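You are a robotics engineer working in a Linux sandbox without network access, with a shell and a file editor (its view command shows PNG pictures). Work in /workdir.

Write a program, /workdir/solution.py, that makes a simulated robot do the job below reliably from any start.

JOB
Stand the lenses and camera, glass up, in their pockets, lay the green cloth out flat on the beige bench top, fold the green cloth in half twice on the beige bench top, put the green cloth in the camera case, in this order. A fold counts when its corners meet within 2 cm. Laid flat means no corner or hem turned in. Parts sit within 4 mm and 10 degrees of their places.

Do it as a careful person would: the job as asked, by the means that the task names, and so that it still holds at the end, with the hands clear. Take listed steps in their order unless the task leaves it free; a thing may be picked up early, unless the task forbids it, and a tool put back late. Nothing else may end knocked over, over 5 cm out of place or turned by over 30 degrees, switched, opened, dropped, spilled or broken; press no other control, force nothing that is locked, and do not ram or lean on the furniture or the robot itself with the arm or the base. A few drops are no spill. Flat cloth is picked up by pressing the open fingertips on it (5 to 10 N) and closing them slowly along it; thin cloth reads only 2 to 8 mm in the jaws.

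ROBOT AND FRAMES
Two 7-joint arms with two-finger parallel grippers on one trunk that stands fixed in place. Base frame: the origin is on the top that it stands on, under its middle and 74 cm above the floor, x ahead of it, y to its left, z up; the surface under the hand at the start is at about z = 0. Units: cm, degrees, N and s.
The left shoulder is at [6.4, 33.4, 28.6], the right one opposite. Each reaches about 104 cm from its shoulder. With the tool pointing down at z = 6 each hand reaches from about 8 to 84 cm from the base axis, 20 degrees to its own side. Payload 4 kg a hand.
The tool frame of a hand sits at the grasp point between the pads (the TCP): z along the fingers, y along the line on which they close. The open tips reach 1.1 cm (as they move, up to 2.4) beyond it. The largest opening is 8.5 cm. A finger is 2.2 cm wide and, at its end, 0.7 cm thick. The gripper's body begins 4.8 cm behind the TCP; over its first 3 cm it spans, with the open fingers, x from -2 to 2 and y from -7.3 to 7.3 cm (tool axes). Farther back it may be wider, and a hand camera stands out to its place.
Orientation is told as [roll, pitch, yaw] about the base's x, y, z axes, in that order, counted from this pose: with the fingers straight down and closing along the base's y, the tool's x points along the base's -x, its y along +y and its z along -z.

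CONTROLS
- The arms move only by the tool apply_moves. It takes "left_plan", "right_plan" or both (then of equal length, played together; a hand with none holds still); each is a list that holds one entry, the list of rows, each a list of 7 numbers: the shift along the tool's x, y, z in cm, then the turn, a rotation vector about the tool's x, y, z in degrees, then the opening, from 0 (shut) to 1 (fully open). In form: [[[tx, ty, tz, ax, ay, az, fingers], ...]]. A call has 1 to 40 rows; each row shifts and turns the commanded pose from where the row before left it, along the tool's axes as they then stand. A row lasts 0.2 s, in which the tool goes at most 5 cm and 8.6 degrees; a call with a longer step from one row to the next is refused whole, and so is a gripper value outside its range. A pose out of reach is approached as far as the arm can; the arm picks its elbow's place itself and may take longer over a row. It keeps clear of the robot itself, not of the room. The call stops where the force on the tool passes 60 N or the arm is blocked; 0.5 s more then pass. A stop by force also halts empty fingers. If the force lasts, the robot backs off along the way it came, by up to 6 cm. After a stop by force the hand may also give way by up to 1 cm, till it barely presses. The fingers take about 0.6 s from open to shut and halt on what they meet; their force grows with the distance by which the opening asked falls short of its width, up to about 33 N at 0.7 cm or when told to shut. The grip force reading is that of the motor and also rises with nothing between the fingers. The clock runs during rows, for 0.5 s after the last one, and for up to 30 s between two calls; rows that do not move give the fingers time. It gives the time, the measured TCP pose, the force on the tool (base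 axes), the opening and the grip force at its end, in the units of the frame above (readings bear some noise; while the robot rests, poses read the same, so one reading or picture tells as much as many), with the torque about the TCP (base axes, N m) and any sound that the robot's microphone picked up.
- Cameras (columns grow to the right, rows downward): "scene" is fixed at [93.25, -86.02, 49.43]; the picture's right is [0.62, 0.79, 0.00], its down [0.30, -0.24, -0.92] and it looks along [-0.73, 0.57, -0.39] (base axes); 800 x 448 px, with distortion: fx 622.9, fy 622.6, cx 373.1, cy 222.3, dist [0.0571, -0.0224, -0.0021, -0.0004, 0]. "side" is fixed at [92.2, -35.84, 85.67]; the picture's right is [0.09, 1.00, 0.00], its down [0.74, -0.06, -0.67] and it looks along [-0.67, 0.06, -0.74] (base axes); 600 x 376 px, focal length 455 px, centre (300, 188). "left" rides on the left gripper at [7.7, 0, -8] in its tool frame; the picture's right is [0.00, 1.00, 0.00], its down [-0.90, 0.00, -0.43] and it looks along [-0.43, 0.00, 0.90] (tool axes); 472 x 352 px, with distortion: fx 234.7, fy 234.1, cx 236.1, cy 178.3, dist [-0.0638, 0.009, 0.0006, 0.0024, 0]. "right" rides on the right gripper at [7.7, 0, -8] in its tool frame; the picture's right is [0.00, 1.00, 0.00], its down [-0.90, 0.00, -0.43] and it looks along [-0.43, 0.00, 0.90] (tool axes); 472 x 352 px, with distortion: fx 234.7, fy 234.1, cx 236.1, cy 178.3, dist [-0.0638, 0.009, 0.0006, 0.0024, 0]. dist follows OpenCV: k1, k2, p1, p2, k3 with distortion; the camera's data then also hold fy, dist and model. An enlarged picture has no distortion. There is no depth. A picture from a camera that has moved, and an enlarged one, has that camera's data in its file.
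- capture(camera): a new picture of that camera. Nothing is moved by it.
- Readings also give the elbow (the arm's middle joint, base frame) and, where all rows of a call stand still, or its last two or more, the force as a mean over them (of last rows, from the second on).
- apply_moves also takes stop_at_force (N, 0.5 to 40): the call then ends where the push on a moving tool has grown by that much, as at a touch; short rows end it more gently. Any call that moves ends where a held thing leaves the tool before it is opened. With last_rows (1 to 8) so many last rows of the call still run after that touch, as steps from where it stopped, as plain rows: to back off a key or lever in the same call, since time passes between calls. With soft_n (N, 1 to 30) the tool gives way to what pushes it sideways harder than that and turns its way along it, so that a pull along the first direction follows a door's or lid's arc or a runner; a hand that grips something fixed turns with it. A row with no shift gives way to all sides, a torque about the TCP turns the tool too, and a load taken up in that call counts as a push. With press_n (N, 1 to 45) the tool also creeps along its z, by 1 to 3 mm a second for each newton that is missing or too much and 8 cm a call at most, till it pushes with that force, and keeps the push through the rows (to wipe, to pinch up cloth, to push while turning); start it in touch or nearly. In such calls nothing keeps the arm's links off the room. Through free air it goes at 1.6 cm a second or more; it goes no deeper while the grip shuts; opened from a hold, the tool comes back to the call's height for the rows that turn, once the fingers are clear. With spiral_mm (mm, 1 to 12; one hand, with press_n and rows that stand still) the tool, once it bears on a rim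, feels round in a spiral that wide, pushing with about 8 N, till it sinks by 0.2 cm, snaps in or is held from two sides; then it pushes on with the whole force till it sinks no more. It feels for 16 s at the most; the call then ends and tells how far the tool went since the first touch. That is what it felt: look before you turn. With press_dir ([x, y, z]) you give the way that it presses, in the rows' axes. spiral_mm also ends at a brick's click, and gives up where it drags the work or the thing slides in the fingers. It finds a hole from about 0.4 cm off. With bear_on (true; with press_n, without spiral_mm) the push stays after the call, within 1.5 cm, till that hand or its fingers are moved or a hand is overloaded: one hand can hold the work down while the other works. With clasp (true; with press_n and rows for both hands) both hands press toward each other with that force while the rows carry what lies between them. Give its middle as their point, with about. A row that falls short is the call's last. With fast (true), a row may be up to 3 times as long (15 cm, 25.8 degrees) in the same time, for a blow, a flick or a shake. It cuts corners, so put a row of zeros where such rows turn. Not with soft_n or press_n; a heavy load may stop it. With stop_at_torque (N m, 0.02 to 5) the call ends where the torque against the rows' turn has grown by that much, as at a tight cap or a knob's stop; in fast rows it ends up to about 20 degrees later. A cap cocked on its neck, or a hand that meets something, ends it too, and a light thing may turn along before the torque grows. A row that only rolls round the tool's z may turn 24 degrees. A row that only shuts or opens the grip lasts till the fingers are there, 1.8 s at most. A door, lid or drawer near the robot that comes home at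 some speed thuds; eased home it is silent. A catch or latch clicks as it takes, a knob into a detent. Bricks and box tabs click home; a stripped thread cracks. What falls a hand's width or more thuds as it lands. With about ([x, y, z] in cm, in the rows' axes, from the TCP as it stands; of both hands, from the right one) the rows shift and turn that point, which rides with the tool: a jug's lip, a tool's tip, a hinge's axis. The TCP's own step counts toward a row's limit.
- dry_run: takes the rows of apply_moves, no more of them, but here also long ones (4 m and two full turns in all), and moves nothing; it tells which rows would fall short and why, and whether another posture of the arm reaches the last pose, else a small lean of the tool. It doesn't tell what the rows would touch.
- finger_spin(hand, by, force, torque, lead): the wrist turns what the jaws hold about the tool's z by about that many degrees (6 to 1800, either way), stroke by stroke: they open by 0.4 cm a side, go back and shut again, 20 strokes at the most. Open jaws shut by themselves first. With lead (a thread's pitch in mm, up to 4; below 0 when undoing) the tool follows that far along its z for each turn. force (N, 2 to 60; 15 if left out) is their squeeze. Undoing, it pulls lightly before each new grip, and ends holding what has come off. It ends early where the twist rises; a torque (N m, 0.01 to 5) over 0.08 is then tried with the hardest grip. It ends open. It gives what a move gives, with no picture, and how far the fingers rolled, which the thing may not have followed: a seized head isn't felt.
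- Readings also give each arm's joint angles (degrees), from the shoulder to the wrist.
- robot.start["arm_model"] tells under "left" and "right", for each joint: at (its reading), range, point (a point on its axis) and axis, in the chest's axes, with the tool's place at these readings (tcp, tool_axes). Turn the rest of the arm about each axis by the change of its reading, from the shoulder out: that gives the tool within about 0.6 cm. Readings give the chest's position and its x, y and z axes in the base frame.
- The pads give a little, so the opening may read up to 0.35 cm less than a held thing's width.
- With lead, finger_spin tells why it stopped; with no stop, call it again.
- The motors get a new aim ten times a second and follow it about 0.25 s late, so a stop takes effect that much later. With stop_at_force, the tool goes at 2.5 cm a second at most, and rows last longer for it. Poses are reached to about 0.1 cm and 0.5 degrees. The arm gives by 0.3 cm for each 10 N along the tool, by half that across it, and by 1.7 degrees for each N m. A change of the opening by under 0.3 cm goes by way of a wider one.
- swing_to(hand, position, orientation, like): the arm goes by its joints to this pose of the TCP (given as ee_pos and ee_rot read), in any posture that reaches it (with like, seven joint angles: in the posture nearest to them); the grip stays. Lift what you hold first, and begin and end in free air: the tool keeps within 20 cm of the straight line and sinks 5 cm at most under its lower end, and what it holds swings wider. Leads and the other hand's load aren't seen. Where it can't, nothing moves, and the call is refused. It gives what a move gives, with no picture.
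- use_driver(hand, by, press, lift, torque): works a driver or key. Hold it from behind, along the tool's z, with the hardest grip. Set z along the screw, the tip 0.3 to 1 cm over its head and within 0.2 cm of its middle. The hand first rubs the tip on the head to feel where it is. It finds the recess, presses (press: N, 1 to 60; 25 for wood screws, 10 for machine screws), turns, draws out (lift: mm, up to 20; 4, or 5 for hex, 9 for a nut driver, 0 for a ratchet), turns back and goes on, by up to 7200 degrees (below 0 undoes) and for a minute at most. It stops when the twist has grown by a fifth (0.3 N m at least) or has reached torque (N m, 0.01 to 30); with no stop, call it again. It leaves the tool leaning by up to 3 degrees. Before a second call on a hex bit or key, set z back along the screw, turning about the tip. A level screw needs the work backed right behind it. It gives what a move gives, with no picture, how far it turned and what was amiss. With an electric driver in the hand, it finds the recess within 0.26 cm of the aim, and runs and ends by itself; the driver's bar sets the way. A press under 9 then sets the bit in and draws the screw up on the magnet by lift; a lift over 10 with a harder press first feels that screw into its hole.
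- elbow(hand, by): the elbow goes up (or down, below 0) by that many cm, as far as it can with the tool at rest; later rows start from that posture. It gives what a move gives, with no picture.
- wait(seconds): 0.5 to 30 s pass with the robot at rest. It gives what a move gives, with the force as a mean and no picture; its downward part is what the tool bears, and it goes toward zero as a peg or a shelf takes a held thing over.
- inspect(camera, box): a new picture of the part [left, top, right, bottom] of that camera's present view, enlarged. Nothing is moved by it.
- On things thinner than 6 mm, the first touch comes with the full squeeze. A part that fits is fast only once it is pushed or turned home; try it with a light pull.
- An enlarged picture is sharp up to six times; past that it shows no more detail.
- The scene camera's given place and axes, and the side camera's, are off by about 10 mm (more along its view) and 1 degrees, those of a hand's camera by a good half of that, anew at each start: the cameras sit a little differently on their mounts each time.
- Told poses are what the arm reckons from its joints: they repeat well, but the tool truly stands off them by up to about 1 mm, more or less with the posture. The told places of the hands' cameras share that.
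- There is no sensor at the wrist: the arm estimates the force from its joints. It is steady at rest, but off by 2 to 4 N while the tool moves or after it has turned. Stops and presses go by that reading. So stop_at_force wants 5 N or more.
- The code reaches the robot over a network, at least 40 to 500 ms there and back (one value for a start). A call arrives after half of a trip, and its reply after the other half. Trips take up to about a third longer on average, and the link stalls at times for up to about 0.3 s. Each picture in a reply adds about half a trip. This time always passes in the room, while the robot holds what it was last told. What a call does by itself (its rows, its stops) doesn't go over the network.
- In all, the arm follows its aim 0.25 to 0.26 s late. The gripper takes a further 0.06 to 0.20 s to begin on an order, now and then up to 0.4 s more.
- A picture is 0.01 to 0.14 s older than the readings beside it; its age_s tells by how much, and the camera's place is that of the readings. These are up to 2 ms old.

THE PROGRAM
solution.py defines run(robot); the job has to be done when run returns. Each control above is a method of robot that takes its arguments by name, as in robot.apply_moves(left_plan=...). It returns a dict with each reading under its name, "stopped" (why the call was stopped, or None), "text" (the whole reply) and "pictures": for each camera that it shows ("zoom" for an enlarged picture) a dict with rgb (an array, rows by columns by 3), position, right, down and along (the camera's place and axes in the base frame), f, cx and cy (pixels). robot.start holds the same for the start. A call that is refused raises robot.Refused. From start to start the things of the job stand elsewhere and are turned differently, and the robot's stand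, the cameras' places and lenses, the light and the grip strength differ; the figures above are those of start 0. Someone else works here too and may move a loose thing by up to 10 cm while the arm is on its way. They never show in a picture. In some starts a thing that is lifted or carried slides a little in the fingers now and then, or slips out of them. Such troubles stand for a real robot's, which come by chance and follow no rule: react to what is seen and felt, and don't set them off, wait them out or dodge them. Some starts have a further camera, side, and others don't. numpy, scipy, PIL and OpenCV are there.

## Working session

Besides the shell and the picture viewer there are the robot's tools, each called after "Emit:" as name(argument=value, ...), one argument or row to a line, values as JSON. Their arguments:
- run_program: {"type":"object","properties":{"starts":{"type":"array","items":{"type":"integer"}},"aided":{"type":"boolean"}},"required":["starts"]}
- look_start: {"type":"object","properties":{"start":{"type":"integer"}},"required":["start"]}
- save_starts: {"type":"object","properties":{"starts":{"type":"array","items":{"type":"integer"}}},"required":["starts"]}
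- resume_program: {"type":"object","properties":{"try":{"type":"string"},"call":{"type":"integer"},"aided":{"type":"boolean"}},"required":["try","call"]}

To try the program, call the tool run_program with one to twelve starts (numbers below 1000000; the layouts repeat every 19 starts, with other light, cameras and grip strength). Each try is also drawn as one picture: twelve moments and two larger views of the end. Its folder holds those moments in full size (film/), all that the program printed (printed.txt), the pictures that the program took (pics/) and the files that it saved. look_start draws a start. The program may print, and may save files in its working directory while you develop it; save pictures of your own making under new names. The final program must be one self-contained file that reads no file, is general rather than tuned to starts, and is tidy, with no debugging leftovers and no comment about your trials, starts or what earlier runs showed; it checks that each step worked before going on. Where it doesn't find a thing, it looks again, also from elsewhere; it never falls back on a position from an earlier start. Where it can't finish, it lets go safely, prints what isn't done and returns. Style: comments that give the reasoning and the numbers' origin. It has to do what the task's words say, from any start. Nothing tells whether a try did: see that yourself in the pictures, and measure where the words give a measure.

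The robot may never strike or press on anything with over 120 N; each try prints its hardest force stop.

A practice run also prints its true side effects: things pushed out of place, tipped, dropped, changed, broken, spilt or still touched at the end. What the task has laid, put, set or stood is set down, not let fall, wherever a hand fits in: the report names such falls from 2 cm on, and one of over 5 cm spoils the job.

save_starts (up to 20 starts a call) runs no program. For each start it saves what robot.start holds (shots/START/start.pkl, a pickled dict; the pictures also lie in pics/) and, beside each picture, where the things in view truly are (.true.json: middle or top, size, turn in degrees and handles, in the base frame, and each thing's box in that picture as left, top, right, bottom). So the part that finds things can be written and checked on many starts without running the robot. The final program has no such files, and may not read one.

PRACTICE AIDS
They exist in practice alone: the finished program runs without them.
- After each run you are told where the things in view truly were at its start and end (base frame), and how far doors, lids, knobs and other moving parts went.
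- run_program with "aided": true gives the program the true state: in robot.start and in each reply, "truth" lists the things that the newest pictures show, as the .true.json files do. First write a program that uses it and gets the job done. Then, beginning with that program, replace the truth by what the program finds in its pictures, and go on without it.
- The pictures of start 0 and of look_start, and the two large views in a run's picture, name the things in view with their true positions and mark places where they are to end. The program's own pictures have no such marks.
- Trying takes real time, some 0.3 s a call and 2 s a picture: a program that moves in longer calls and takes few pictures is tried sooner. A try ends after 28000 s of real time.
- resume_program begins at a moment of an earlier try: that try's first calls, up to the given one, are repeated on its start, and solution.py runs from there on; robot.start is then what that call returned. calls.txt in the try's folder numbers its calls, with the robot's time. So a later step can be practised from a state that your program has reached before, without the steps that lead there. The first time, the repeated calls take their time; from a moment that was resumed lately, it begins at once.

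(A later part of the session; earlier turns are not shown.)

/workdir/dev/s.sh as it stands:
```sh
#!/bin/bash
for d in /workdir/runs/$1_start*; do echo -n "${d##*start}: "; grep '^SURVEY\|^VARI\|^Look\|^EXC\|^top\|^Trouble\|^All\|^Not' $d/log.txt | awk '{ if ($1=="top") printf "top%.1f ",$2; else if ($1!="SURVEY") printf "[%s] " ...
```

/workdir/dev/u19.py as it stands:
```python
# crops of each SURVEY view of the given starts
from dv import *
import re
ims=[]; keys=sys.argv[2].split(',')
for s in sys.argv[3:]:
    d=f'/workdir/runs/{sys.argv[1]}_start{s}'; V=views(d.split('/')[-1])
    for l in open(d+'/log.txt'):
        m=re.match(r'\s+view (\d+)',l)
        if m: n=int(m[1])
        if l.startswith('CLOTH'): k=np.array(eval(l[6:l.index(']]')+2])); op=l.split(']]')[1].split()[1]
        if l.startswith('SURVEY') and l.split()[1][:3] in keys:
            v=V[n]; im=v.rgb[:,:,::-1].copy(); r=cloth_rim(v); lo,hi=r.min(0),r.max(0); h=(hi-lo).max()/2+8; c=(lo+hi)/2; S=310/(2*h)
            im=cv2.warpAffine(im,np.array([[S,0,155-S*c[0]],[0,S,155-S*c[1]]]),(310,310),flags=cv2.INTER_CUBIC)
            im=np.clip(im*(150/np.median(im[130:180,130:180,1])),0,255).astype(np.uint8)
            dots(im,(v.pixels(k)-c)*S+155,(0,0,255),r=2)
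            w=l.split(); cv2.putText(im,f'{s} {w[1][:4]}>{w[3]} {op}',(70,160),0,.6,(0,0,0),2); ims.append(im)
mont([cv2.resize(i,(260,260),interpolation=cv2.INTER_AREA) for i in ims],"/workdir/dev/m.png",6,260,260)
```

Emit:
run_program(
  starts=[186,187,188,189,190,191,192,193,194,195,196,197],
  aided=true,
)

```text
start 186: the program ran to its end; ended at 441 s after 181 calls; force stops 0; side effects: none; picture: runs/027_start186/film.png
truly, at the start (base frame, cm): silver lens middle [40.5, 16.1, 1.8], turned -5.0 degrees; black lens middle [48.2, 15.6, 1.4], turned 178.0 degrees; gold lens middle [31.3, 18.9, 2.1], turned -9.0 degrees; blue camera middle [47.0, 6.6, 2.9], turned -83.0 degrees; green cloth middle [24.3, -77.2, 1.7], its own corners [[18.1, -83.1, 0.1], [14.0, -72.8, 0.4], [39.2, -76.5, 0.3], [22.7, -84.1, 0.9]], 24% lying open; beige bench top top [16.5, -19.5, 0.0], turned 90.0 degrees; camera case top [39.9, -9.0, 1.3], turned 90.0 degrees; camera kit board middle [36.5, -4.5, 0.5], turned 90.0 degrees; camera case middle [36.5, -9.0, 2.2], turned 90.0 degrees
truly, at the end (base frame, cm): silver lens middle [40.5, 16.1, 1.8], turned -5.0 degrees; black lens middle [48.2, 15.6, 1.4], turned 178.0 degrees; gold lens middle [31.3, 18.9, 2.1], turned -9.0 degrees; blue camera middle [47.0, 6.6, 2.9], turned -83.0 degrees; green cloth middle [39.3, -8.6, 1.6], its own corners [[31.4, 0.2, 1.6], [31.3, -0.3, 1.4], [30.6, -0.7, 1.4], [31.2, 0.4, 1.4]], 26% lying open; beige bench top top [16.5, -19.5, 0.0], turned 90.0 degrees; camera case top [39.9, -9.0, 1.3], turned 90.0 degrees; camera case middle [36.5, -9.0, 2.2], turned 90.0 degrees; camera kit board middle [36.5, -4.5, 0.5], turned 90.0 degrees

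start 187: the program ran to its end; ended at 232 s after 99 calls; force stops 0; side effects: backdrop is still touched; picture: runs/027_start187/film.png
truly, at the start (base frame, cm): silver lens middle [52.8, 6.8, 2.8], turned -36.0 degrees; black lens middle [55.6, 14.6, 2.7], turned 106.0 degrees; gold lens middle [39.6, 18.0, 2.1], turned 3.0 degrees; blue camera middle [46.3, 11.4, 2.9], turned 93.0 degrees; green cloth middle [18.4, -73.6, 1.9], its own corners [[19.6, -81.4, 0.1], [9.5, -78.8, 0.7], [25.3, -67.5, 0.1], [24.6, -78.9, 0.1]], 23% lying open; camera case top [39.9, -9.0, 1.3], turned 90.0 degrees; camera kit board middle [36.5, -4.5, 0.5], turned 90.0 degrees; camera case middle [36.5, -9.0, 2.2], turned 90.0 degrees
truly, at the end (base frame, cm): silver lens middle [52.8, 6.8, 2.8], turned -36.0 degrees; black lens middle [55.6, 14.6, 2.7], turned 106.0 degrees; gold lens middle [39.6, 18.0, 2.1], turned 3.0 degrees; blue camera middle [46.3, 11.4, 2.9], turned 93.0 degrees; green cloth middle [42.6, -40.3, -0.1], its own corners [[24.5, -22.8, 0.2], [25.1, -57.5, 0.1], [58.7, -57.9, -2.5], [59.7, -23.4, 1.6]], 97% lying open; camera case top [39.9, -9.0, 1.3], turned 90.0 degrees; camera kit board middle [36.5, -4.5, 0.5], turned 90.0 degrees; camera case middle [36.5, -9.0, 2.2], turned 90.0 degrees

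start 188: the program ran to its end; ended at 459 s after 193 calls; force stops 0; side effects: none; picture: runs/027_start188/film.png
truly, at the start (base frame, cm): silver lens middle [40.3, 7.3, 2.8], turned 90.0 degrees; black lens middle [34.3, 9.9, 3.6], turned -171.0 degrees; gold lens middle [51.9, 13.7, 2.1], turned 24.0 degrees; blue camera middle [44.2, 17.3, 2.0], turned 12.0 degrees; green cloth middle [23.0, -74.4, 2.1], its own corners [[22.7, -83.0, 0.1], [13.0, -77.3, 0.7], [31.6, -66.2, 0.1], [26.5, -80.3, 0.4]], 24% lying open; camera case top [39.9, -9.0, 1.3], turned 90.0 degrees; camera kit board middle [36.5, -4.5, 0.5], turned 90.0 degrees; camera case middle [36.5, -9.0, 2.2], turned 90.0 degrees
truly, at the end (base frame, cm): silver lens middle [40.3, 7.3, 2.8], turned 90.0 degrees; black lens middle [34.3, 9.9, 3.6], turned -171.0 degrees; gold lens middle [51.9, 13.7, 2.1], turned 24.0 degrees; blue camera middle [44.2, 17.3, 2.0], turned 12.0 degrees; green cloth middle [39.6, -9.0, 1.6], its own corners [[31.5, -0.5, 2.5], [31.0, -1.5, 1.6], [31.1, -0.8, 1.4], [31.3, -0.4, 2.6]], 26% lying open; beige bench top top [16.5, -19.5, 0.0], turned 90.0 degrees; camera case top [39.9, -9.0, 1.3], turned 90.0 degrees; camera case middle [36.5, -9.0, 2.2], turned 90.0 degrees; camera kit board middle [36.5, -4.5, 0.5], turned 90.0 degrees

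start 189: the program ran to its end; ended at 481 s after 180 calls; force stops 0; side effects: none; picture: runs/027_start189/film.png
truly, at the start (base frame, cm): silver lens middle [40.3, 37.3, 2.8], turned 90.0 degrees; black lens middle [46.7, 45.3, 1.4], turned -180.0 degrees; gold lens middle [35.1, 37.3, 3.0], turned 41.0 degrees; blue camera middle [24.5, 47.5, 2.0], turned -60.0 degrees; green cloth middle [18.5, -43.6, 1.7], its own corners [[18.5, -52.7, 0.1], [9.2, -46.3, 0.4], [28.7, -39.9, 0.1], [20.5, -50.8, 0.1]], 25% lying open; beige bench top top [16.5, 10.5, 0.0], turned 90.0 degrees; camera case top [39.9, 21.0, 1.3], turned 90.0 degrees; camera kit board middle [36.5, 25.5, 0.5], turned 90.0 degrees; camera case middle [36.5, 21.0, 2.2], turned 90.0 degrees
truly, at the end (base frame, cm): silver lens middle [40.3, 37.3, 2.8], turned 90.0 degrees; black lens middle [46.7, 45.3, 1.4], turned -180.0 degrees; gold lens middle [35.1, 37.3, 3.0], turned 41.0 degrees; blue camera middle [24.5, 47.5, 2.0], turned -60.0 degrees; green cloth middle [39.7, 20.9, 1.6], its own corners [[31.5, 29.8, 1.7], [32.2, 29.7, 1.4], [31.8, 29.4, 1.4], [31.6, 29.6, 1.4]], 25% lying open; beige bench top top [16.5, 10.5, 0.0], turned 90.0 degrees; camera case top [39.9, 21.0, 1.3], turned 90.0 degrees; camera case middle [36.5, 21.0, 2.2], turned 90.0 degrees; camera kit board middle [36.5, 25.5, 0.5], turned 90.0 degrees

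start 190: the program ran to its end; ended at 421 s after 175 calls; force stops 0; side effects: none; picture: runs/027_start190/film.png
truly, at the start (base frame, cm): silver lens middle [45.5, 8.2, 2.8], turned -157.0 degrees; black lens middle [30.3, 17.3, 2.7], turned -10.0 degrees; gold lens middle [51.9, 5.3, 3.0], turned 37.0 degrees; blue camera middle [50.6, 14.5, 2.0], turned 2.0 degrees; green cloth middle [27.1, -67.5, 1.6], its own corners [[22.1, -74.5, 0.1], [17.9, -68.2, 0.1], [40.0, -69.1, 0.1], [25.5, -75.7, 0.1]], 27% lying open; beige bench top top [16.5, -19.5, 0.0], turned 90.0 degrees; camera case top [39.9, -9.0, 1.3], turned 90.0 degrees; camera kit board middle [36.5, -4.5, 0.5], turned 90.0 degrees; camera case middle [36.5, -9.0, 2.2], turned 90.0 degrees
truly, at the end (base frame, cm): silver lens middle [45.5, 8.2, 2.8], turned -157.0 degrees; black lens middle [30.3, 17.3, 2.7], turned -10.0 degrees; gold lens middle [51.9, 5.3, 3.0], turned 37.0 degrees; blue camera middle [50.6, 14.5, 2.0], turned 2.0 degrees; green cloth middle [39.6, -8.2, 1.6], its own corners [[31.1, -0.4, 1.6], [31.2, 0.2, 1.4], [30.5, -0.7, 1.4], [31.2, 0.0, 1.4]], 26% lying open; beige bench top top [16.5, -19.5, 0.0], turned 90.0 degrees; camera case top [39.9, -9.0, 1.3], turned 90.0 degrees; camera case middle [36.5, -9.0, 2.2], turned 90.0 degrees; camera kit board middle [36.5, -4.5, 0.5], turned 90.0 degrees

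start 191: the program ran to its end; ended at 351 s after 123 calls; force stops 0; side effects: none; picture: runs/027_start191/film.png
truly, at the start (base frame, cm): silver lens middle [51.8, 7.2, 2.8], turned 45.0 degrees; black lens middle [33.1, 8.6, 3.6], turned 64.0 degrees; gold lens middle [43.8, 23.5, 2.1], turned -167.0 degrees; blue camera middle [40.0, 14.5, 2.0], turned 169.0 degrees; green cloth middle [28.1, -77.1, 1.7], its own corners [[29.9, -85.4, 0.1], [19.5, -80.7, 0.2], [36.5, -66.8, 0.1], [33.5, -82.6, 0.1]], 23% lying open; camera case top [39.9, -9.0, 1.3], turned 90.0 degrees; camera kit board middle [36.5, -4.5, 0.5], turned 90.0 degrees; camera case middle [36.5, -9.0, 2.2], turned 90.0 degrees
truly, at the end (base frame, cm): silver lens middle [51.8, 7.2, 2.8], turned 45.0 degrees; black lens middle [33.1, 8.6, 3.6], turned 64.0 degrees; gold lens middle [43.8, 23.5, 2.1], turned -167.0 degrees; blue camera middle [40.0, 14.5, 2.0], turned 169.0 degrees; green cloth middle [36.8, -41.1, 0.2], its own corners [[19.5, -26.7, 1.7], [20.3, -58.9, 0.3], [56.1, -57.4, 0.1], [51.0, -22.2, 0.1]], 91% lying open; camera case top [39.9, -9.0, 1.3], turned 90.0 degrees; camera kit board middle [36.5, -4.5, 0.5], turned 90.0 degrees; camera case middle [36.5, -9.0, 2.2], turned 90.0 degrees

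start 192: the program ran to its end; ended at 428 s after 172 calls; force stops 0; side effects: none; picture: runs/027_start192/film.png
truly, at the start (base frame, cm): silver lens middle [42.5, 14.3, 1.9], turned -89.0 degrees; black lens middle [38.0, 8.0, 3.6], turned -99.0 degrees; gold lens middle [54.9, 10.7, 2.1], turned 26.0 degrees; blue camera middle [34.6, 19.2, 2.0], turned 90.0 degrees; green cloth middle [24.6, -73.0, 1.5], its own corners [[24.4, -80.4, 0.1], [15.1, -78.6, 0.1], [33.2, -68.0, 0.1], [28.7, -79.7, 0.2]], 25% lying open; beige bench top top [16.5, -19.5, 0.0], turned 90.0 degrees; camera case top [39.9, -9.0, 1.3], turned 90.0 degrees; camera case middle [36.5, -9.0, 2.2], turned 90.0 degrees; camera kit board middle [36.5, -4.5, 0.5], turned 90.0 degrees
truly, at the end (base frame, cm): silver lens middle [42.5, 14.3, 1.9], turned -89.0 degrees; black lens middle [38.0, 8.0, 3.6], turned -99.0 degrees; gold lens middle [54.9, 10.7, 2.1], turned 26.0 degrees; blue camera middle [34.6, 19.2, 2.0], turned 90.0 degrees; green cloth middle [39.4, -8.8, 1.6], its own corners [[31.8, -0.2, 1.7], [31.0, -0.3, 1.4], [31.2, -0.2, 1.5], [31.1, -0.5, 1.6]], 27% lying open; beige bench top top [16.5, -19.5, 0.0], turned 90.0 degrees; camera case top [39.9, -9.0, 1.3], turned 90.0 degrees; camera case middle [36.5, -9.0, 2.2], turned 90.0 degrees; camera kit board middle [36.5, -4.5, 0.5], turned 90.0 degrees

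start 193: the program ran to its end; ended at 458 s after 192 calls; force stops 0; side effects: none; picture: runs/027_start193/film.png
truly, at the start (base frame, cm): silver lens middle [53.9, 49.9, 1.9], turned -162.0 degrees; black lens middle [36.7, 40.5, 3.6], turned -156.0 degrees; gold lens middle [31.6, 35.6, 3.0], turned 71.0 degrees; blue camera middle [42.8, 44.6, 2.4], turned -61.0 degrees; green cloth middle [23.2, -37.6, 2.0], its own corners [[19.7, -47.1, 0.1], [14.1, -37.3, 0.2], [32.0, -37.2, 0.1], [25.2, -44.0, 0.1]], 22% lying open; beige bench top top [16.5, 10.5, 0.0], turned 90.0 degrees; camera case top [39.9, 21.0, 1.3], turned 90.0 degrees; camera kit board middle [36.5, 25.5, 0.5], turned 90.0 degrees; camera case middle [36.5, 21.0, 2.2], turned 90.0 degrees
truly, at the end (base frame, cm): silver lens middle [53.9, 49.9, 1.9], turned -162.0 degrees; black lens middle [36.7, 40.5, 3.6], turned -156.0 degrees; gold lens middle [31.6, 35.6, 3.0], turned 71.0 degrees; blue camera middle [42.8, 44.6, 2.4], turned -61.0 degrees; green cloth middle [39.8, 21.8, 1.6], its own corners [[31.2, 30.1, 1.5], [31.1, 29.8, 2.0], [31.4, 29.6, 2.1], [31.3, 29.6, 2.2]], 26% lying open; beige bench top top [16.5, 10.5, 0.0], turned 90.0 degrees; camera case top [39.9, 21.0, 1.3], turned 90.0 degrees; camera case middle [36.5, 21.0, 2.2], turned 90.0 degrees; camera kit board middle [36.5, 25.5, 0.5], turned 90.0 degrees

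start 194: the program ran to its end; ended at 402 s after 166 calls; force stops 0; side effects: none; picture: runs/027_start194/film.png
truly, at the start (base frame, cm): silver lens middle [51.7, 13.4, 2.4], turned 142.0 degrees; black lens middle [29.2, 6.0, 3.6], turned -3.0 degrees; gold lens middle [33.8, 15.3, 1.1], turned -179.0 degrees; blue camera middle [26.1, 21.8, 2.0], turned -97.0 degrees; green cloth middle [26.1, -71.9, 1.7], its own corners [[26.2, -82.3, 0.1], [17.0, -76.5, 0.1], [33.8, -69.0, 0.1], [29.9, -76.2, 0.2]], 22% lying open; beige bench top top [16.5, -19.5, 0.0], turned 90.0 degrees; camera case top [39.9, -9.0, 1.3], turned 90.0 degrees; camera kit board middle [36.5, -4.5, 0.5], turned 90.0 degrees; camera case middle [36.5, -9.0, 2.2], turned 90.0 degrees
truly, at the end (base frame, cm): silver lens middle [51.7, 13.4, 2.4], turned 142.0 degrees; black lens middle [29.2, 6.0, 3.6], turned -3.0 degrees; gold lens middle [33.8, 15.3, 1.1], turned -179.0 degrees; blue camera middle [26.1, 21.8, 2.0], turned -97.0 degrees; green cloth middle [37.1, -43.6, 0.1], its own corners [[17.9, -59.0, 1.0], [21.9, -25.3, 0.8], [56.0, -27.6, 0.2], [53.2, -62.6, 0.6]], 99% lying open; beige bench top top [16.5, -19.5, 0.0], turned 90.0 degrees; camera case top [39.9, -9.0, 1.3], turned 90.0 degrees; camera kit board middle [36.5, -4.5, 0.5], turned 90.0 degrees; camera case middle [36.5, -9.0, 2.2], turned 90.0 degrees

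start 195: the program ran to its end; ended at 414 s after 173 calls; force stops 0; side effects: none; picture: runs/027_start195/film.png
truly, at the start (base frame, cm): silver lens middle [45.8, 10.8, 2.8], turned 53.0 degrees; black lens middle [27.7, 6.5, 3.6], turned -69.0 degrees; gold lens middle [54.3, 6.0, 2.1], turned 79.0 degrees; blue camera middle [29.8, 21.2, 2.0], turned 48.0 degrees; green cloth middle [21.8, -78.6, 2.0], its own corners [[21.3, -86.5, 0.1], [12.6, -82.6, 1.3], [27.6, -73.3, 0.3], [23.7, -85.7, 0.1]], 19% lying open; beige bench top top [16.5, -19.5, 0.0], turned 90.0 degrees; camera case top [39.9, -9.0, 1.3], turned 90.0 degrees; camera kit board middle [36.5, -4.5, 0.5], turned 90.0 degrees; camera case middle [36.5, -9.0, 2.2], turned 90.0 degrees
truly, at the end (base frame, cm): silver lens middle [45.8, 10.8, 2.8], turned 53.0 degrees; black lens middle [27.7, 6.5, 3.6], turned -69.0 degrees; gold lens middle [54.3, 6.0, 2.1], turned 79.0 degrees; blue camera middle [29.8, 21.2, 2.0], turned 48.0 degrees; green cloth middle [39.9, -8.5, 2.0], its own corners [[31.5, -0.4, 2.4], [31.5, -0.2, 1.9], [31.1, -0.7, 1.4], [31.5, -0.1, 1.4]], 24% lying open; beige bench top top [16.5, -19.5, 0.0], turned 90.0 degrees; camera case top [39.9, -9.0, 1.3], turned 90.0 degrees; camera case middle [36.5, -9.0, 2.2], turned 90.0 degrees; camera kit board middle [36.5, -4.5, 0.5], turned 90.0 degrees

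start 196: the program ran to its end; ended at 470 s after 179 calls; force stops 0; side effects: none; picture: runs/027_start196/film.png
truly, at the start (base frame, cm): silver lens middle [44.6, 14.4, 1.9], turned 19.0 degrees; black lens middle [51.6, 14.8, 1.4], turned -175.0 degrees; gold lens middle [33.3, 14.7, 1.1], turned -179.0 degrees; blue camera middle [55.5, 5.9, 2.0], turned 180.0 degrees; green cloth middle [28.1, -74.6, 1.9], its own corners [[26.9, -81.3, 0.1], [18.8, -74.3, 0.1], [39.7, -71.5, 0.1], [30.5, -81.5, 0.2]], 22% lying open; beige bench top top [16.5, -19.5, 0.0], turned 90.0 degrees; camera case top [39.9, -9.0, 1.3], turned 90.0 degrees; camera kit board middle [36.5, -4.5, 0.5], turned 90.0 degrees; camera case middle [36.5, -9.0, 2.2], turned 90.0 degrees
truly, at the end (base frame, cm): silver lens middle [44.6, 14.4, 1.9], turned 19.0 degrees; black lens middle [51.6, 14.8, 1.4], turned -175.0 degrees; gold lens middle [33.3, 14.7, 1.1], turned -179.0 degrees; blue camera middle [55.5, 5.9, 2.0], turned 180.0 degrees; green cloth middle [40.3, -8.6, 1.7], its own corners [[32.1, -0.9, 2.3], [31.3, -1.1, 1.4], [31.5, -0.5, 1.4], [31.7, -0.7, 1.5]], 25% lying open; beige bench top top [16.5, -19.5, 0.0], turned 90.0 degrees; camera case top [39.9, -9.0, 1.3], turned 90.0 degrees; camera case middle [36.5, -9.0, 2.2], turned 90.0 degrees; camera kit board middle [36.5, -4.5, 0.5], turned 90.0 degrees

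start 197: the program ran to its end; ended at 320 s after 137 calls; force stops 0; side effects: none; picture: runs/027_start197/film.png
truly, at the start (base frame, cm): silver lens middle [48.7, 40.1, 2.8], turned -154.0 degrees; black lens middle [21.4, 36.6, 3.6], turned -179.0 degrees; gold lens middle [40.2, 41.5, 3.0], turned -92.0 degrees; blue camera middle [35.6, 39.5, 2.9], turned -159.0 degrees; green cloth middle [28.6, -42.7, 1.8], its own corners [[27.4, -50.4, 0.1], [19.3, -44.1, 0.3], [39.7, -37.8, 0.1], [30.5, -50.1, 0.2]], 26% lying open; beige bench top top [16.5, 10.5, 0.0], turned 90.0 degrees; camera case top [39.9, 21.0, 1.3], turned 90.0 degrees; camera kit board middle [36.5, 25.5, 0.5], turned 90.0 degrees; camera case middle [36.5, 21.0, 2.2], turned 90.0 degrees
truly, at the end (base frame, cm): silver lens middle [48.7, 40.1, 2.8], turned -154.0 degrees; black lens middle [21.4, 36.6, 3.6], turned -179.0 degrees; gold lens middle [40.2, 41.5, 3.0], turned -92.0 degrees; blue camera middle [35.6, 39.5, 2.9], turned -159.0 degrees; green cloth middle [38.8, -34.6, 0.1], its own corners [[21.1, -16.7, 0.5], [21.8, -50.7, 1.1], [56.4, -52.1, 0.1], [56.8, -17.2, 0.6]], 99% lying open; beige bench top top [16.5, 10.5, 0.0], turned 90.0 degrees; camera case top [39.9, 21.0, 1.3], turned 90.0 degrees; camera case middle [36.5, 21.0, 2.2], turned 90.0 degrees; camera kit board middle [36.5, 25.5, 0.5], turned 90.0 degrees
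```

```bash
cd /workdir/dev; ./s.sh 027; for s in $(seq 186 197); do echo $s $(grep -A14 "^CLAMPHEM" ../runs/027_start$s/log.txt | grep "^clamp\|^CLOTH" | cut -c1-110 | sed -E 's/CLOTH \[//; s/\[ *5[0-9]\.[0-9]+ .*//'); done; wc -l /tmp/p7.txt; grep -v "in .* d0\.[0-4] \|out .* NONE" /tmp/p7.txt
```

```text
186: [VARIANT 15 3.8] hea>0 sha>0 lay>1 hal>2(0.7) top0.7 qua>3(1.2) pac>4(1.3) 441s/2637
187: [VARIANT 16 3.8] hea>0 sha>1 [FORCED] [EXIT a corner isn't in the fingers] 231s/1018
188: [VARIANT 17 3.8] hea>0 sha>0 lay>0 lay>1 hal>2(0.5) top1.5 qua>3(1.3) pac>4(1.5) 458s/2299
189: [VARIANT 18 3.8] hea>0 sha>0 lay>1 hal>2(0.7) top1.0 qua>3(1.3) pac>4(0.8) 481s/2461
190: [VARIANT 0 3.8] hea>0 sha>1 [FORCED] lay>1 hal>2(0.7) top1.4 qua>3(1.3) pac>4(1.1) 421s/2161
191: [VARIANT 1 3.8] hea>0 sha>0 sha>0 351s/2094
192: [VARIANT 2 3.8] hea>0 sha>0 lay>1 hal>2(1.0) top1.3 qua>3(0.6) pac>4(0.9) 427s/2262
193: [VARIANT 3 3.8] hea>0 sha>0 tur>0 lay>1 hal>2(1.3) top1.4 qua>3(0.8) pac>4(0.9) 458s/2259
194: [VARIANT 4 3.8] hea>0 sha>0 tur>0 [stopped in row 12 (left hand): the held thing le] lay>0 sha>1 402s/2289
195: [VARIANT 5 3.8] hea>0 sha>0 lay>1 hal>2(0.7) top2.0 qua>3(1.4) pac>4(1.1) 414s/2041
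196: [VARIANT 6 3.8] hea>0 sha>0 lay>1 hal>2(0.8) top2.0 qua>3(1.1) pac>4(1.2) 470s/2474
197: [VARIANT 7 3.8] hea>0 sha>0 lay>0 lay>0 320s/1478
186 [24.7, -23.9, 0.8], [24.6, -57.8, 0.1], [59.5, -58.1, -1.3], [59.2, -22.7, -1.1]] 1.3 0.95 [24.7, -23.9, 0.8], [24.6, -57.8, 0.1], [59.5, -58.1, -1.3], [59.2, -22.7, -1.1]] 1.3 0.95 clamp left 0.16 23.7 clamp right 0.16 23.3 [25.6, -25.0, 0.8], [26.8, -59.0, 0.1], [59.7, -57.1, 1.9], [59.3, -23.4, 1.8]] 1.9 0.93 [25.6, -25.0, 0.8], [26.8, -59.0, 0.1], [59.7, -57.1, 1.9], [59.3, -23.4, 1.8]] 1.9 0.93
187 [24.4, -22.9, 0.2], [24.8, -57.7, 0.1], [58.5, -58.2, -2.3], [59.3, -22.7, -1.6]] 0.6 0.95 [24.4, -22.9, 0.2], [24.8, -57.7, 0.1], [58.6, -58.2, -2.2], [59.3, -22.7, -1.6]] 0.6 0.95 clamp left 0.16 35.4 clamp right 0.0 29.3 [24.5, -22.8, 0.2], [25.1, -57.5, 0.1], [58.7, -57.9, -2.5], [59.7, -23.4, 1.6]] 1.6 0.97
188 [26.0, -25.3, 0.6], [24.7, -57.0, 0.1], [59.0, -58.2, -1.7], [59.3, -23.0, -1.5]] 1.6 0.93 [26.0, -25.3, 0.6], [24.7, -57.0, 0.1], [59.0, -58.2, -1.7], [59.3, -23.0, -1.5]] 1.6 0.93 clamp left 0.15 30.9 clamp right 0.15 31.4 [26.8, -26.1, 0.5], [26.3, -57.9, 0.1], [59.6, -57.5, 1.7], [59.6, -23.6, 1.3]] 1.7 0.91 [26.8, -26.1, 0.5], [26.3, -57.9, 0.1], [59.6, -57.5, 1.7], [59.6, -23.6, 1.3]] 1.7 0.91
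189 [24.6, -20.0, 0.1], [24.4, -49.7, 1.0], [59.5, -50.5, -1.7], [59.1, -15.2, -0.9]] 2.0 0.94 [24.6, -20.0, 0.1], [24.4, -49.7, 1.0], [59.5, -50.5, -1.7], [59.1, -15.2, -0.9]] 2.0 0.94 clamp left 0.15 39.8 clamp right 0.15 40.3 [25.3, -20.0, 0.1], [26.4, -50.7, 0.9], [60.2, -49.4, 1.3], [58.7, -15.7, 1.8]] 1.9 0.92 [25.3, -20.0, 0.1], [26.4, -50.7, 0.9], [60.2, -49.4, 1.3], [58.7, -15.7, 1.8]] 1.9 0.92
190 [25.6, -23.7, 1.3], [24.8, -57.6, 1.0], [59.3, -57.9, -2.3], [59.5, -22.7, -1.1]] 1.3 0.95 [25.6, -23.7, 1.3], [24.8, -57.6, 1.0], [59.3, -57.9, -2.3], [59.5, -22.7, -1.1]] 1.3 0.95 clamp left 0.15 24.0 clamp right 0.15 23.9 [25.7, -23.6, 1.3], [24.9, -57.4, 1.0], [58.0, -57.3, 1.5], [59.4, -23.3, 1.8]] 1.8 0.96 [25.7, -23.6, 1.3], [24.9, -57.4, 1.0], [58.0, -57.3, 1.5], [59.4, -23.3, 1.8]] 1.8 0.96
191
192 [25.0, -25.6, 1.3], [24.4, -58.3, 0.2], [59.5, -58.2, -1.1], [59.1, -22.6, -1.3]] 1.3 0.96 [25.0, -25.6, 1.3], [24.4, -58.3, 0.2], [59.5, -58.2, -1.1], [59.1, -22.6, -1.3]] 1.3 0.96 clamp left 0.15 33.6 clamp right 0.15 33.4 [25.5, -25.7, 1.3], [24.9, -58.5, 0.2], [59.6, -57.3, 2.2], [59.2, -23.4, 1.9]] 2.2 0.98 [25.5, -25.7, 1.3], [24.9, -58.5, 0.2], [59.6, -57.3, 2.2], [59.2, -23.4, 1.9]] 2.2 0.98
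193 [31.4, -47.2, 1.4], [59.2, -50.6, -1.2], [59.3, -15.0, -0.5], [32.4, -16.0, 0.2]] 2.3 0.87 [31.4, -47.2, 1.4], [59.2, -50.6, -1.2], [59.3, -15.0, -0.5], [32.4, -16.0, 0.2]] 2.3 0.87 clamp left 0.16 29.5 clamp right 0.16 30.1 [31.6, -47.0, 1.4], [59.5, -49.8, 1.9], [58.9, -15.7, 2.2], [33.0, -15.7, 0.2]] 2.3 0.87 [31.6, -47.0, 1.4], [59.5, -49.8, 1.9], [58.9, -15.7, 2.2], [33.0, -15.7, 0.2]] 2.3 0.87
194
195 [23.9, -24.4, 0.1], [59.0, -23.0, -0.5], [59.6, -58.3, -0.9], [24.2, -57.8, 1.0]] 1.6 0.95 [23.9, -24.4, 0.1], [59.0, -23.0, -0.5], [59.6, -58.3, -0.9], [24.2, -57.8, 1.0]] 1.6 0.95 clamp left 0.17 30.8 clamp right 0.17 31.5 [24.4, -24.4, 0.1], [58.7, -23.4, 1.6], [59.6, -57.4, 1.7], [24.7, -58.1, 1.0]] 1.7 0.97 [24.4, -24.4, 0.1], [58.7, -23.4, 1.6], [59.6, -57.4, 1.7], [24.7, -58.1, 1.0]] 1.7 0.97
196 [24.5, -25.6, 0.1], [24.6, -57.2, 0.1], [59.2, -58.3, -1.8], [59.1, -22.7, -0.8]] 2.3 0.93 [24.5, -25.6, 0.1], [24.6, -57.2, 0.1], [59.2, -58.3, -1.8], [59.1, -22.7, -0.8]] 2.3 0.93 clamp left 0.16 35.8 clamp right 0.16 35.8 [25.5, -25.8, 0.1], [27.0, -58.5, 0.1], [60.3, -57.1, 1.1], [58.9, -23.5, 1.7]] 2.1 0.91 [25.5, -25.8, 0.1], [27.0, -58.5, 0.1], [60.3, -57.1, 1.1], [58.9, -23.5, 1.7]] 2.1 0.91
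197 [25.4, -16.9, 1.4], [24.6, -49.7, 0.2], [59.0, -50.2, -2.1], [59.6, -15.1, -1.3]] 1.4 0.95 [25.4, -16.9, 1.4], [24.6, -49.7, 0.2], [59.0, -50.2, -2.1], [59.6, -15.1, -1.3]] 1.4 0.95 clamp left 0.16 19.6 clamp right 0.16 19.9 [26.2, -18.1, 1.4], [26.3, -51.0, 0.2], [60.1, -49.1, 1.4], [59.4, -15.8, 1.7]] 1.7 0.93 [26.2, -18.1, 1.4], [26.3, -51.0, 0.2], [60.1, -49.1, 1.4], [59.4, -15.8, 1.7]] 1.7 0.93 [59.0, -16.1, -1.6], [58.9, -50.2, -2.6], [33.8, -50.2, 0.2], [30.5, -15.8, 1.1]] 1.5 0.85 [59.0, -16.1, -1.6], [58.9, -50.2, -2.6], [33.8, -50.2, 0.2], [30.5, -15.9, 1.2]] 1.5 0.85 clamp left 0.16 19.4 clamp right 0.16 19.1 [58.9, -16.2, 1.1], [58.5, -49.0, 0.7], [33.8, -50.2, 0.2], [30.5, -15.8, 1.2]] 1.5 0.87 [58.9, -16.2, 1.1], [58.5, -49.0, 0.7], [33.8, -50.2, 0.2], [30.5, -15.8, 1.1]] 1.5 0.87
182 /tmp/p7.txt
018_start62 5 in [45.8, 10.8, 2.8] 0 NONE 
018_start62 7 in [45.8, 10.8, 2.8] 0 d0.8 t24 [46.1  10.1   2.94]
010_start26 2 in [48.7, 40.1, 2.8] 0 NONE 
009_start37 4 out [25.1, 10.6, 3.6] 0 d11.5 t24 [26.98 21.68  6.11]
```

```bash
cd /workdir/dev; python3 u19.py 027 sha,lay,tur 188 191 194 197; for s in 188 191 194 197; do echo == $s; grep -B1 "^SURVEY [slt]" ../runs/027_start$s/log.txt | grep -v "^--" | cut -c1-210; done; grep -B3 -A3 "held thing" ../runs/027_start194/log.txt | cut -c1-260 | head -20
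```

```text
== 188
CLOTH [[20.8, -26.4, 2.4], [20.2, -57.5, 0.1], [55.6, -56.8, 0.1], [52.6, -21.6, 0.1]] 2.8 0.94 
SURVEY shake_out -> 0 miss 48.4 area 1195 gaps [0.32 0.94 0.26 0.3 ] sides [32.88 36.02 35.45 33.81] wav 1.08 [[19.0, -25.0], [19.6, -57.9], [55.6, -56.8], [52.6, -21.4]]
CLOTH [[56.7, -28.0, 1.4], [54.7, -61.5, 0.4], [19.2, -59.0, 0.1], [22.1, -23.7, 0.2]] 1.4 0.99 
SURVEY lay_again -> 0 miss 49.9 area 1250 gaps [0.11 0.5  0.35 1.42] sides [35.46 35.79 35.65 35.39] wav 0.96 [[22.3, -23.8], [19.1, -59.1], [54.8, -61.8], [57.6, -26.3]]
CLOTH [[18.4, -25.6, 0.1], [19.9, -58.3, 1.8], [54.9, -59.9, 0.1], [54.1, -24.3, 0.1]] 1.8 0.98 
SURVEY lay_again -> 1 miss 50.1 area 1243 gaps [0.47 0.38 0.27 0.11] sides [34.39 35.23 35.57 35.62] wav 0.44 [[18.5, -25.2], [19.7, -59.6], [54.9, -60.0], [54.1, -24.5]]
== 191
CLOTH [[22.4, -22.8, 3.4], [24.6, -53.4, 1.2], [51.7, -53.6, 0.3], [45.3, -21.1, 0.1]] 3.4 0.76 
SURVEY shake_out -> 0 miss 42.6 area 961 gaps [2.12 0.13 0.31 0.1 ] sides [32.57 31.1  33.6  28.58] wav 2.37 [[16.6, -22.2], [20.6, -54.5], [51.7, -53.8], [45.1, -20.8]]
CLOTH [[19.5, -26.7, 1.7], [20.3, -58.9, 0.3], [56.1, -57.4, 0.1], [51.0, -22.2, 0.1]] 2.2 0.91 
SURVEY shake_out -> 0 miss 47.8 area 1154 gaps [0.06 0.53 0.19 0.3 ] sides [32.65 36.07 35.6  32.48] wav 1.27 [[18.7, -26.4], [20.0, -59.0], [56.0, -57.5], [50.9, -22.2]]
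== 194
CLOTH [[22.6, -26.8, 1.6], [20.5, -54.1, 1.3], [54.6, -56.9, 0.1], [54.4, -27.7, 0.1]] 2.5 0.88 
SURVEY shake_out -> 0 miss 44.0 area 1111 gaps [0.1  1.88 0.13 0.3 ] sides [30.86 35.45 32.21 34.65] wav 1.27 [[20.0, -24.5], [18.7, -55.3], [54.1, -57.0], [54.7, -24.8]]
CLOTH [[21.0, -61.5, 1.1], [48.8, -64.2, 1.3], [52.7, -30.8, 0.1], [23.8, -29.8, 0.3]] 2.0 0.88 
SURVEY turn_round -> 0 miss 44.1 area 1119 gaps [0.38 0.36 1.84 0.1 ] sides [34.91 32.06 34.51 32.01] wav 1.27 [[20.9, -28.9], [18.0, -63.7], [50.0, -65.7], [52.8, -31.3]]
CLOTH [[44.3, -60.0, 0.6], [24.8, -53.4, 3.3], [45.7, -53.7, 0.6], [60.1, -54.1, -5.1]] 3.3 0.52 
SURVEY lay_again -> 0 miss 36.3 area 645 gaps [0.11 0.22 1.88 0.11] sides [11.48 29.92 17.6  36.34] wav 9.20 [[21.7, -53.3], [26.2, -63.8], [55.9, -67.1], [57.8, -49.7]]
CLOTH [[17.9, -59.0, 1.0], [21.9, -25.3, 0.8], [56.0, -27.6, 0.2], [53.2, -62.6, 0.6]] 1.0 0.99 
SURVEY shake_out -> 1 miss 49.4 area 1252 gaps [0.76 0.35 0.23 0.05] sides [35.54 35.53 35.34 35.08] wav 0.50 [[21.0, -24.2], [17.7, -59.5], [53.0, -62.9], [55.9, -27.7]]
== 197
CLOTH [[19.3, -17.6, 1.5], [19.0, -50.5, 0.2], [54.6, -50.0, 0.1], [53.1, -15.3, 1.1]] 1.5 0.97 
SURVEY shake_out -> 0 miss 49.0 area 1235 gaps [1.56 0.13 0.3  0.03] sides [34.83 35.58 35.04 35.08] wav 1.03 [[18.2, -15.6], [18.9, -50.4], [54.5, -50.3], [53.3, -15.2]]
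CLOTH [[54.0, -20.7, 0.1], [50.1, -54.3, 0.3], [23.5, -50.8, 0.2], [25.0, -16.3, 1.2]] 1.5 0.88 
SURVEY lay_again -> 0 miss 45.6 area 1124 gaps [0.31 0.17 0.12 0.99] sides [35.46 31.3  34.65 33.05] wav 0.82 [[21.6, -15.5], [18.8, -50.8], [49.9, -54.1], [54.3, -19.8]]
CLOTH [[21.1, -16.7, 0.5], [21.8, -50.7, 1.1], [56.4, -52.1, 0.1], [56.8, -17.2, 0.6]] 1.2 0.99 
SURVEY lay_again -> 0 miss 50.0 area 1264 gaps [0.14 1.2  0.29 0.1 ] sides [35.72 34.98 35.37 35.57] wav 0.82 [[21.3, -16.4], [21.2, -52.2], [56.2, -52.4], [56.8, -17.1]]
   #66 154s/746 apply r [ 44.91 -45.57   1.98] F[ 1. -0. -1.] w8.05 g0 el[ 30. -44.  61.] j-8 
   #67 156s/760 apply r [ 44.94 -45.57   1.39] F[-1. -1.  8.] w8.05 g4 el[ 31. -45.  60.] j-8 
   #68 159s/780 apply r [ 53.63 -41.53   1.34] F[-3. -2.  7.] w8.07 g2 el[ 35. -41.  58.] j-7 
   #69 160s/787 apply r [ 53.76 -41.47   2.82] F[ 2. -1. -0.] w7.96 g0 el[ 34. -41.  59.] j-8 stopped in row 2 (right hand): the held thing left the tool; the commanded pose is now the measured one
   #70 163s/806 apply r [ 44.19 -40.88  23.86] F[-0.  1. -0.] w8.51 g0 el[  9. -35.  70.] j-16 
   view 22 right #71
beyond 4.067497719568678 1.7691420737746384
--
   #108 254s/1244 apply l [ 61.46 -27.18  37.72] F[-1.  0. -0.] w0.05 g36 el[28. 10. 56.] j-0 r [ 62.24 -54.57  38.2 ] F[-2.  1.  0.] w0.16 g36 el[ 32. -46.  59.] j-13 
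   zoom 2 hang
CLOTH [[63.5, -59.8, 4.4], [61.9, -57.1, 37.3], [64.3, -24.9, 34.9], [60.2, -26.7, 1.4]] 37.6 0.12 
   #110 257s/1271 apply l [ 59.33 -27.18   9.9 ] F[-0. -1.  0.] w0.00 g28 el[37.  9. 44.] j-11 r [ 59.44 -54.42   9.9 ] F[-0.  2. -1.] w0.16 g36 el[ 34. -49.  56.] j-14 stopped in row 12 (left hand): the held thing left the tool; the commanded pose is now the 
Looking again: stopped in row 12 (left hand): the held thing left the tool; the commanded pose is now the measured one.
   #111 259s/1282 apply l [ 59.23 -17.18  15.8 ] F[-0. -1.  1.] w4.00 g0 el[36. 17. 53.] j-14 
   #112 264s/1317 apply r [ 26.04 -54.43   5.43] F[-2. -0.  2.] w0.16 g37 el[ 18. -49.  66.] j-7 
   #113 267s/1335 apply r [ 23.07 -54.45  11.35] F[-0.  1.  0.] w4.05 g0 el[ 11. -44.  69.] j-13 
```

View /workdir/dev/m.png

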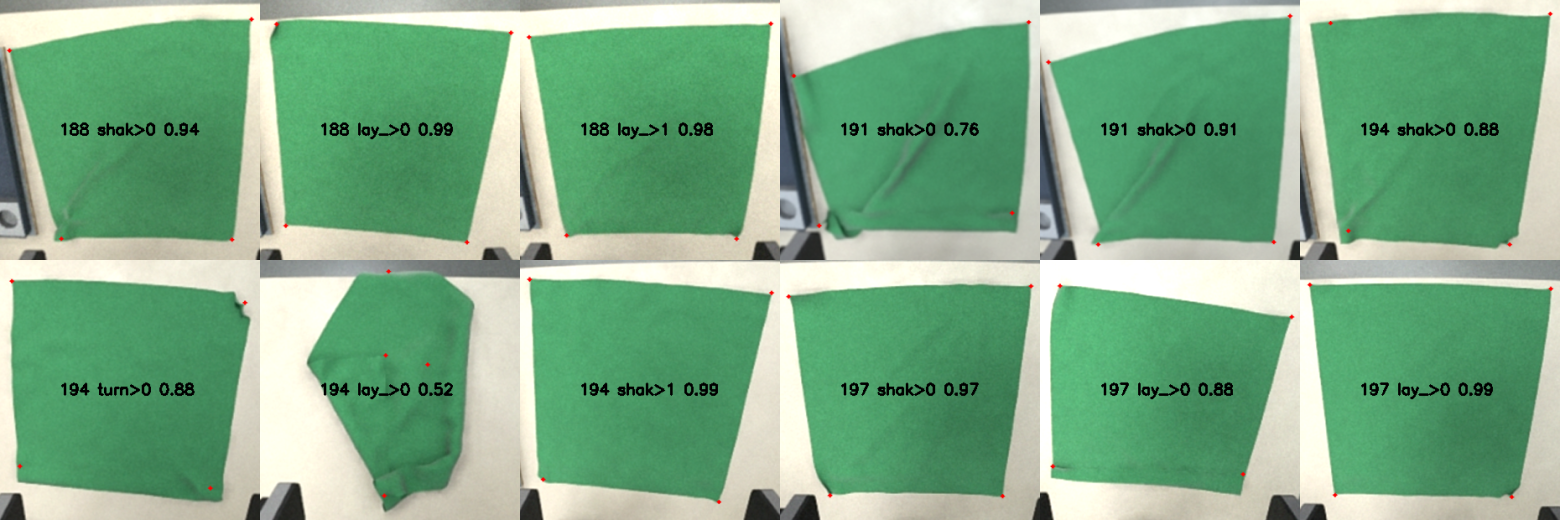

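```bash
cd /workdir/dev; cat > u44.py <<'EOF'
import cv2,glob,numpy as np
rows=[]
for s in (187,190,197,188):
    fs=sorted(glob.glob(f'/workdir/runs/027_start{s}/z*.png'))[:4]; ims=[cv2.resize(cv2.imread(f),(400,280)) for f in fs]
    rows.append(np.hstack(ims+[np.zeros((280,400,3),np.uint8)]*(4-len(ims))))
cv2.imwrite('m.png',np.vstack(rows))
EOF
python3 u44.py; grep -A45 "^CLAMPHEM" ../runs/027_start197/log.txt | grep -v "zoom\|view" | sed -n '10,26p' | cut -c1-200; grep -B12 -A8 "^CLAMPHEM" ../runs/027_start187/log.txt | grep -v "zoom\|view" | cut -c1-200; grep -h "^CLAMPHEM\|^stretched" ../runs/027*/log.txt | cut -c1-16 | tr '\n' ' '
```

```text
CLOTH [[26.2, -18.1, 1.4], [26.3, -51.0, 0.2], [60.1, -49.1, 1.4], [59.4, -15.8, 1.7]] 1.7 0.93 
CLOTH [[26.2, -18.1, 1.4], [26.3, -51.0, 0.2], [60.1, -49.1, 1.4], [59.4, -15.8, 1.7]] 1.7 0.93 
CLOTH [[26.2, -18.1, 1.4], [26.3, -51.0, 0.2], [60.1, -49.1, 1.4], [59.4, -15.8, 1.7]] 1.7 0.93 
CLOTH [[26.2, -18.1, 1.4], [26.3, -51.0, 0.2], [60.1, -49.1, 1.4], [59.4, -15.8, 1.7]] 1.7 0.93 
   #104 244s/1136 apply l [ 62.28 -17.44  38.97] F[-1. -3. -3.] w0.16 g20 el[37. 21. 55.] j-30 r [ 61.89 -50.83  38.94] F[1. 5. 1.] w0.16 g20 el[ 29. -52.  59.] j-6 
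   #105 245s/1140 apply r [ 61.86 -51.33  39.12] F[0. 6. 0.] w0.16 g20 el[ 29. -52.  58.] j-6 
stretched 30.706439512708698
CLOTH [[60.2, -19.2, 4.2], [61.1, -51.8, 3.7], [61.9, -50.9, 39.0], [62.2, -17.2, 38.6]] 39.0 0.09 
   #107 253s/1182 apply l [ 23.46 -17.93   4.07] F[-1. -5. -2.] w0.16 g20 el[32. 13. 55.] j-30 r [ 22.74 -49.73   4.09] F[-0.  3.  0.] w0.16 g20 el[ 24. -52.  62.] j0 
   #108 257s/1209 apply l [ 18.3  -17.73  10.41] F[-1. -2. -4.] w4.08 g0 el[27. 14. 60.] j-31 r [ 17.83 -49.84  10.6 ] F[ 0. -0. -1.] w3.96 g0 el[ 18. -47.  66.] j2 
   #109 262s/1216 apply l [40.07 14.88 30.  ] F[-2.  1. -6.] w8.52 g0 el[13. 29. 70.] j4 
   #110 265s/1220 apply r [ 42.47 -35.04  36.76] F[-1. -2.  2.] w8.48 g0 el[ 10. -35.  70.] j-20 
CLOTH [[54.0, -20.7, 0.1], [50.1, -54.3, 0.3], [23.5, -50.8, 0.2], [25.0, -16.3, 1.2]] 1.5 0.88 
SURVEY lay_again -> 0 miss 45.6 area 1124 gaps [0.31 0.17 0.12 0.99] sides [35.46 31.3  34.65 33.05] wav 0.82 [[21.6, -15.5], [18.8, -50.8], [49.9, -54.1], [54.3, -19.8]]
   #112 268s/1227 apply r [ 44.86 -49.57   7.78] F[-1. -0.  1.] w0.44 g0 el[ 27. -43.  64.] j-1 
shift_in [ 0.  0. -0.] 0.88 194.88
   #114 273s/1235 apply l [ 47.77 -22.23   7.59] F[-3. -3. -4.] w0.56 g0 el[28.  9. 56.] j-5 
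Looking again: FORCED
   #80 203s/926 apply r [ 49.66 -57.16   7.73] F[-0.  0.  1.] w0.45 g0 el[ 31. -45.  60.] j6 
shift_in [ 0.  0. -0.] 1.3199999 202.6
   #82 208s/935 apply l [ 50.29 -29.44   7.54] F[-2.  0. -0.] w0.45 g0 el[29.  6. 52.] j-10 
shift_in [ 0.1  0.  -0. ] 0.55 147.87
   #84 209s/941 apply l [ 50.23 -29.36   3.16] F[-0.  0. -1.] w0.45 g0 el[29.  5. 49.] j-8 r [ 49.56 -57.3    3.57] F[2. 2. 2.] w0.45 g0 el[ 32. -47.  58.] j6 
   #85 211s/949 apply r [ 49.66 -57.34   2.51] F[-1.  1.  6.] w0.45 g0 el[ 33. -47.  58.] j5 
   #86 213s/960 apply l [ 50.32 -29.53   2.77] F[-1.  1.  7.] w0.40 g0 el[29.  5. 49.] j-8 
   #87 215s/970 apply l [ 53.86 -26.28   2.78] F[-1. -2. 10.] w0.45 g0 el[31.  6. 49.] j-8 r [ 54.7  -53.8    2.51] F[-2. -1.  9.] w0.45 g0 el[ 36. -44.  56.] j6 
   #88 216s/977 apply l [ 53.85 -25.91   8.82] F[0. 2. 0.] w0.45 g0 el[30.  8. 53.] j-10 r [ 54.54 -53.76   9.06] F[ 0.  1. -0.] w0.45 g0 el[ 33. -43.  60.] j7 
CLAMPHEM [[57.400000000000176, -22.78037742560559, 0.0], [57.400000000000176, -57.73436906664686, 0.0]]
CLOTH [[24.4, -22.9, 0.2], [24.8, -57.7, 0.1], [58.5, -58.2, -2.3], [59.3, -22.7, -1.6]] 0.6 0.95 
CLOTH [[24.4, -22.9, 0.2], [24.8, -57.7, 0.1], [58.6, -58.2, -2.2], [59.3, -22.7, -1.6]] 0.6 0.95 
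   #92 221s/990 apply r [ 59.26 -54.75   6.07] F[ 0. -1.  0.] w8.51 g0 el[ 41. -52.  43.] j20 
   #93 224s/995 apply l [ 59.33 -25.39   6.43] F[-2. -1.  0.] w8.51 g0 el[42. 14. 39.] j-29 
   #94 226s/996 elbow l [ 59.3  -25.4    6.44] F[-1. -1.  0.] w8.51 g0 el[41. 12. 40.] j-13 
   #95 231s/1018 apply l [ 59.92 -23.45   1.6 ] F[ 0. -0.  0.] w0.16 g35 el[42. 14. 38.] j-15 r [ 59.77 -56.94   1.73] F[ 1. -4.  1.] w0.00 g29 el[ 41. -55.  37.] j19 
stretched 40.173 stretched 29.576 CLAMPHEM [[57.20 stretched 30.492 stretched 39.913 stretched 32.533 CLAMPHEM [[57.40 stretched 39.789 stretched 29.660 CLAMPHEM [[57.40 stretched 31.093 stretched 40.034 stretched 29.599 CLAMPHEM [[57.40 stretched 30.803 stretched 39.949 stretched 30.480 CLAMPHEM [[57.40 stretched 30.710 stretched 39.936 stretched 28.327 stretched 39.626 stretched 32.542 stretched 39.728 stretched 32.157 CLAMPHEM [[57.20 stretched 30.596 stretched 39.864 stretched 26.994 CLAMPHEM [[57.20 stretched 30.594 stretched 39.752 stretched 27.309 stretched 35.779 stretched 32.368 stretched 39.868 stretched 30.491 CLAMPHEM [[57.20 stretched 31.016 stretched 39.780 stretched 27.743 CLAMPHEM [[57.40 stretched 31.055 stretched 39.768 stretched 32.151 CLAMPHEM [[57.40 stretched 30.706 CLAMPHEM [[57.40 stretched 30.262 
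```

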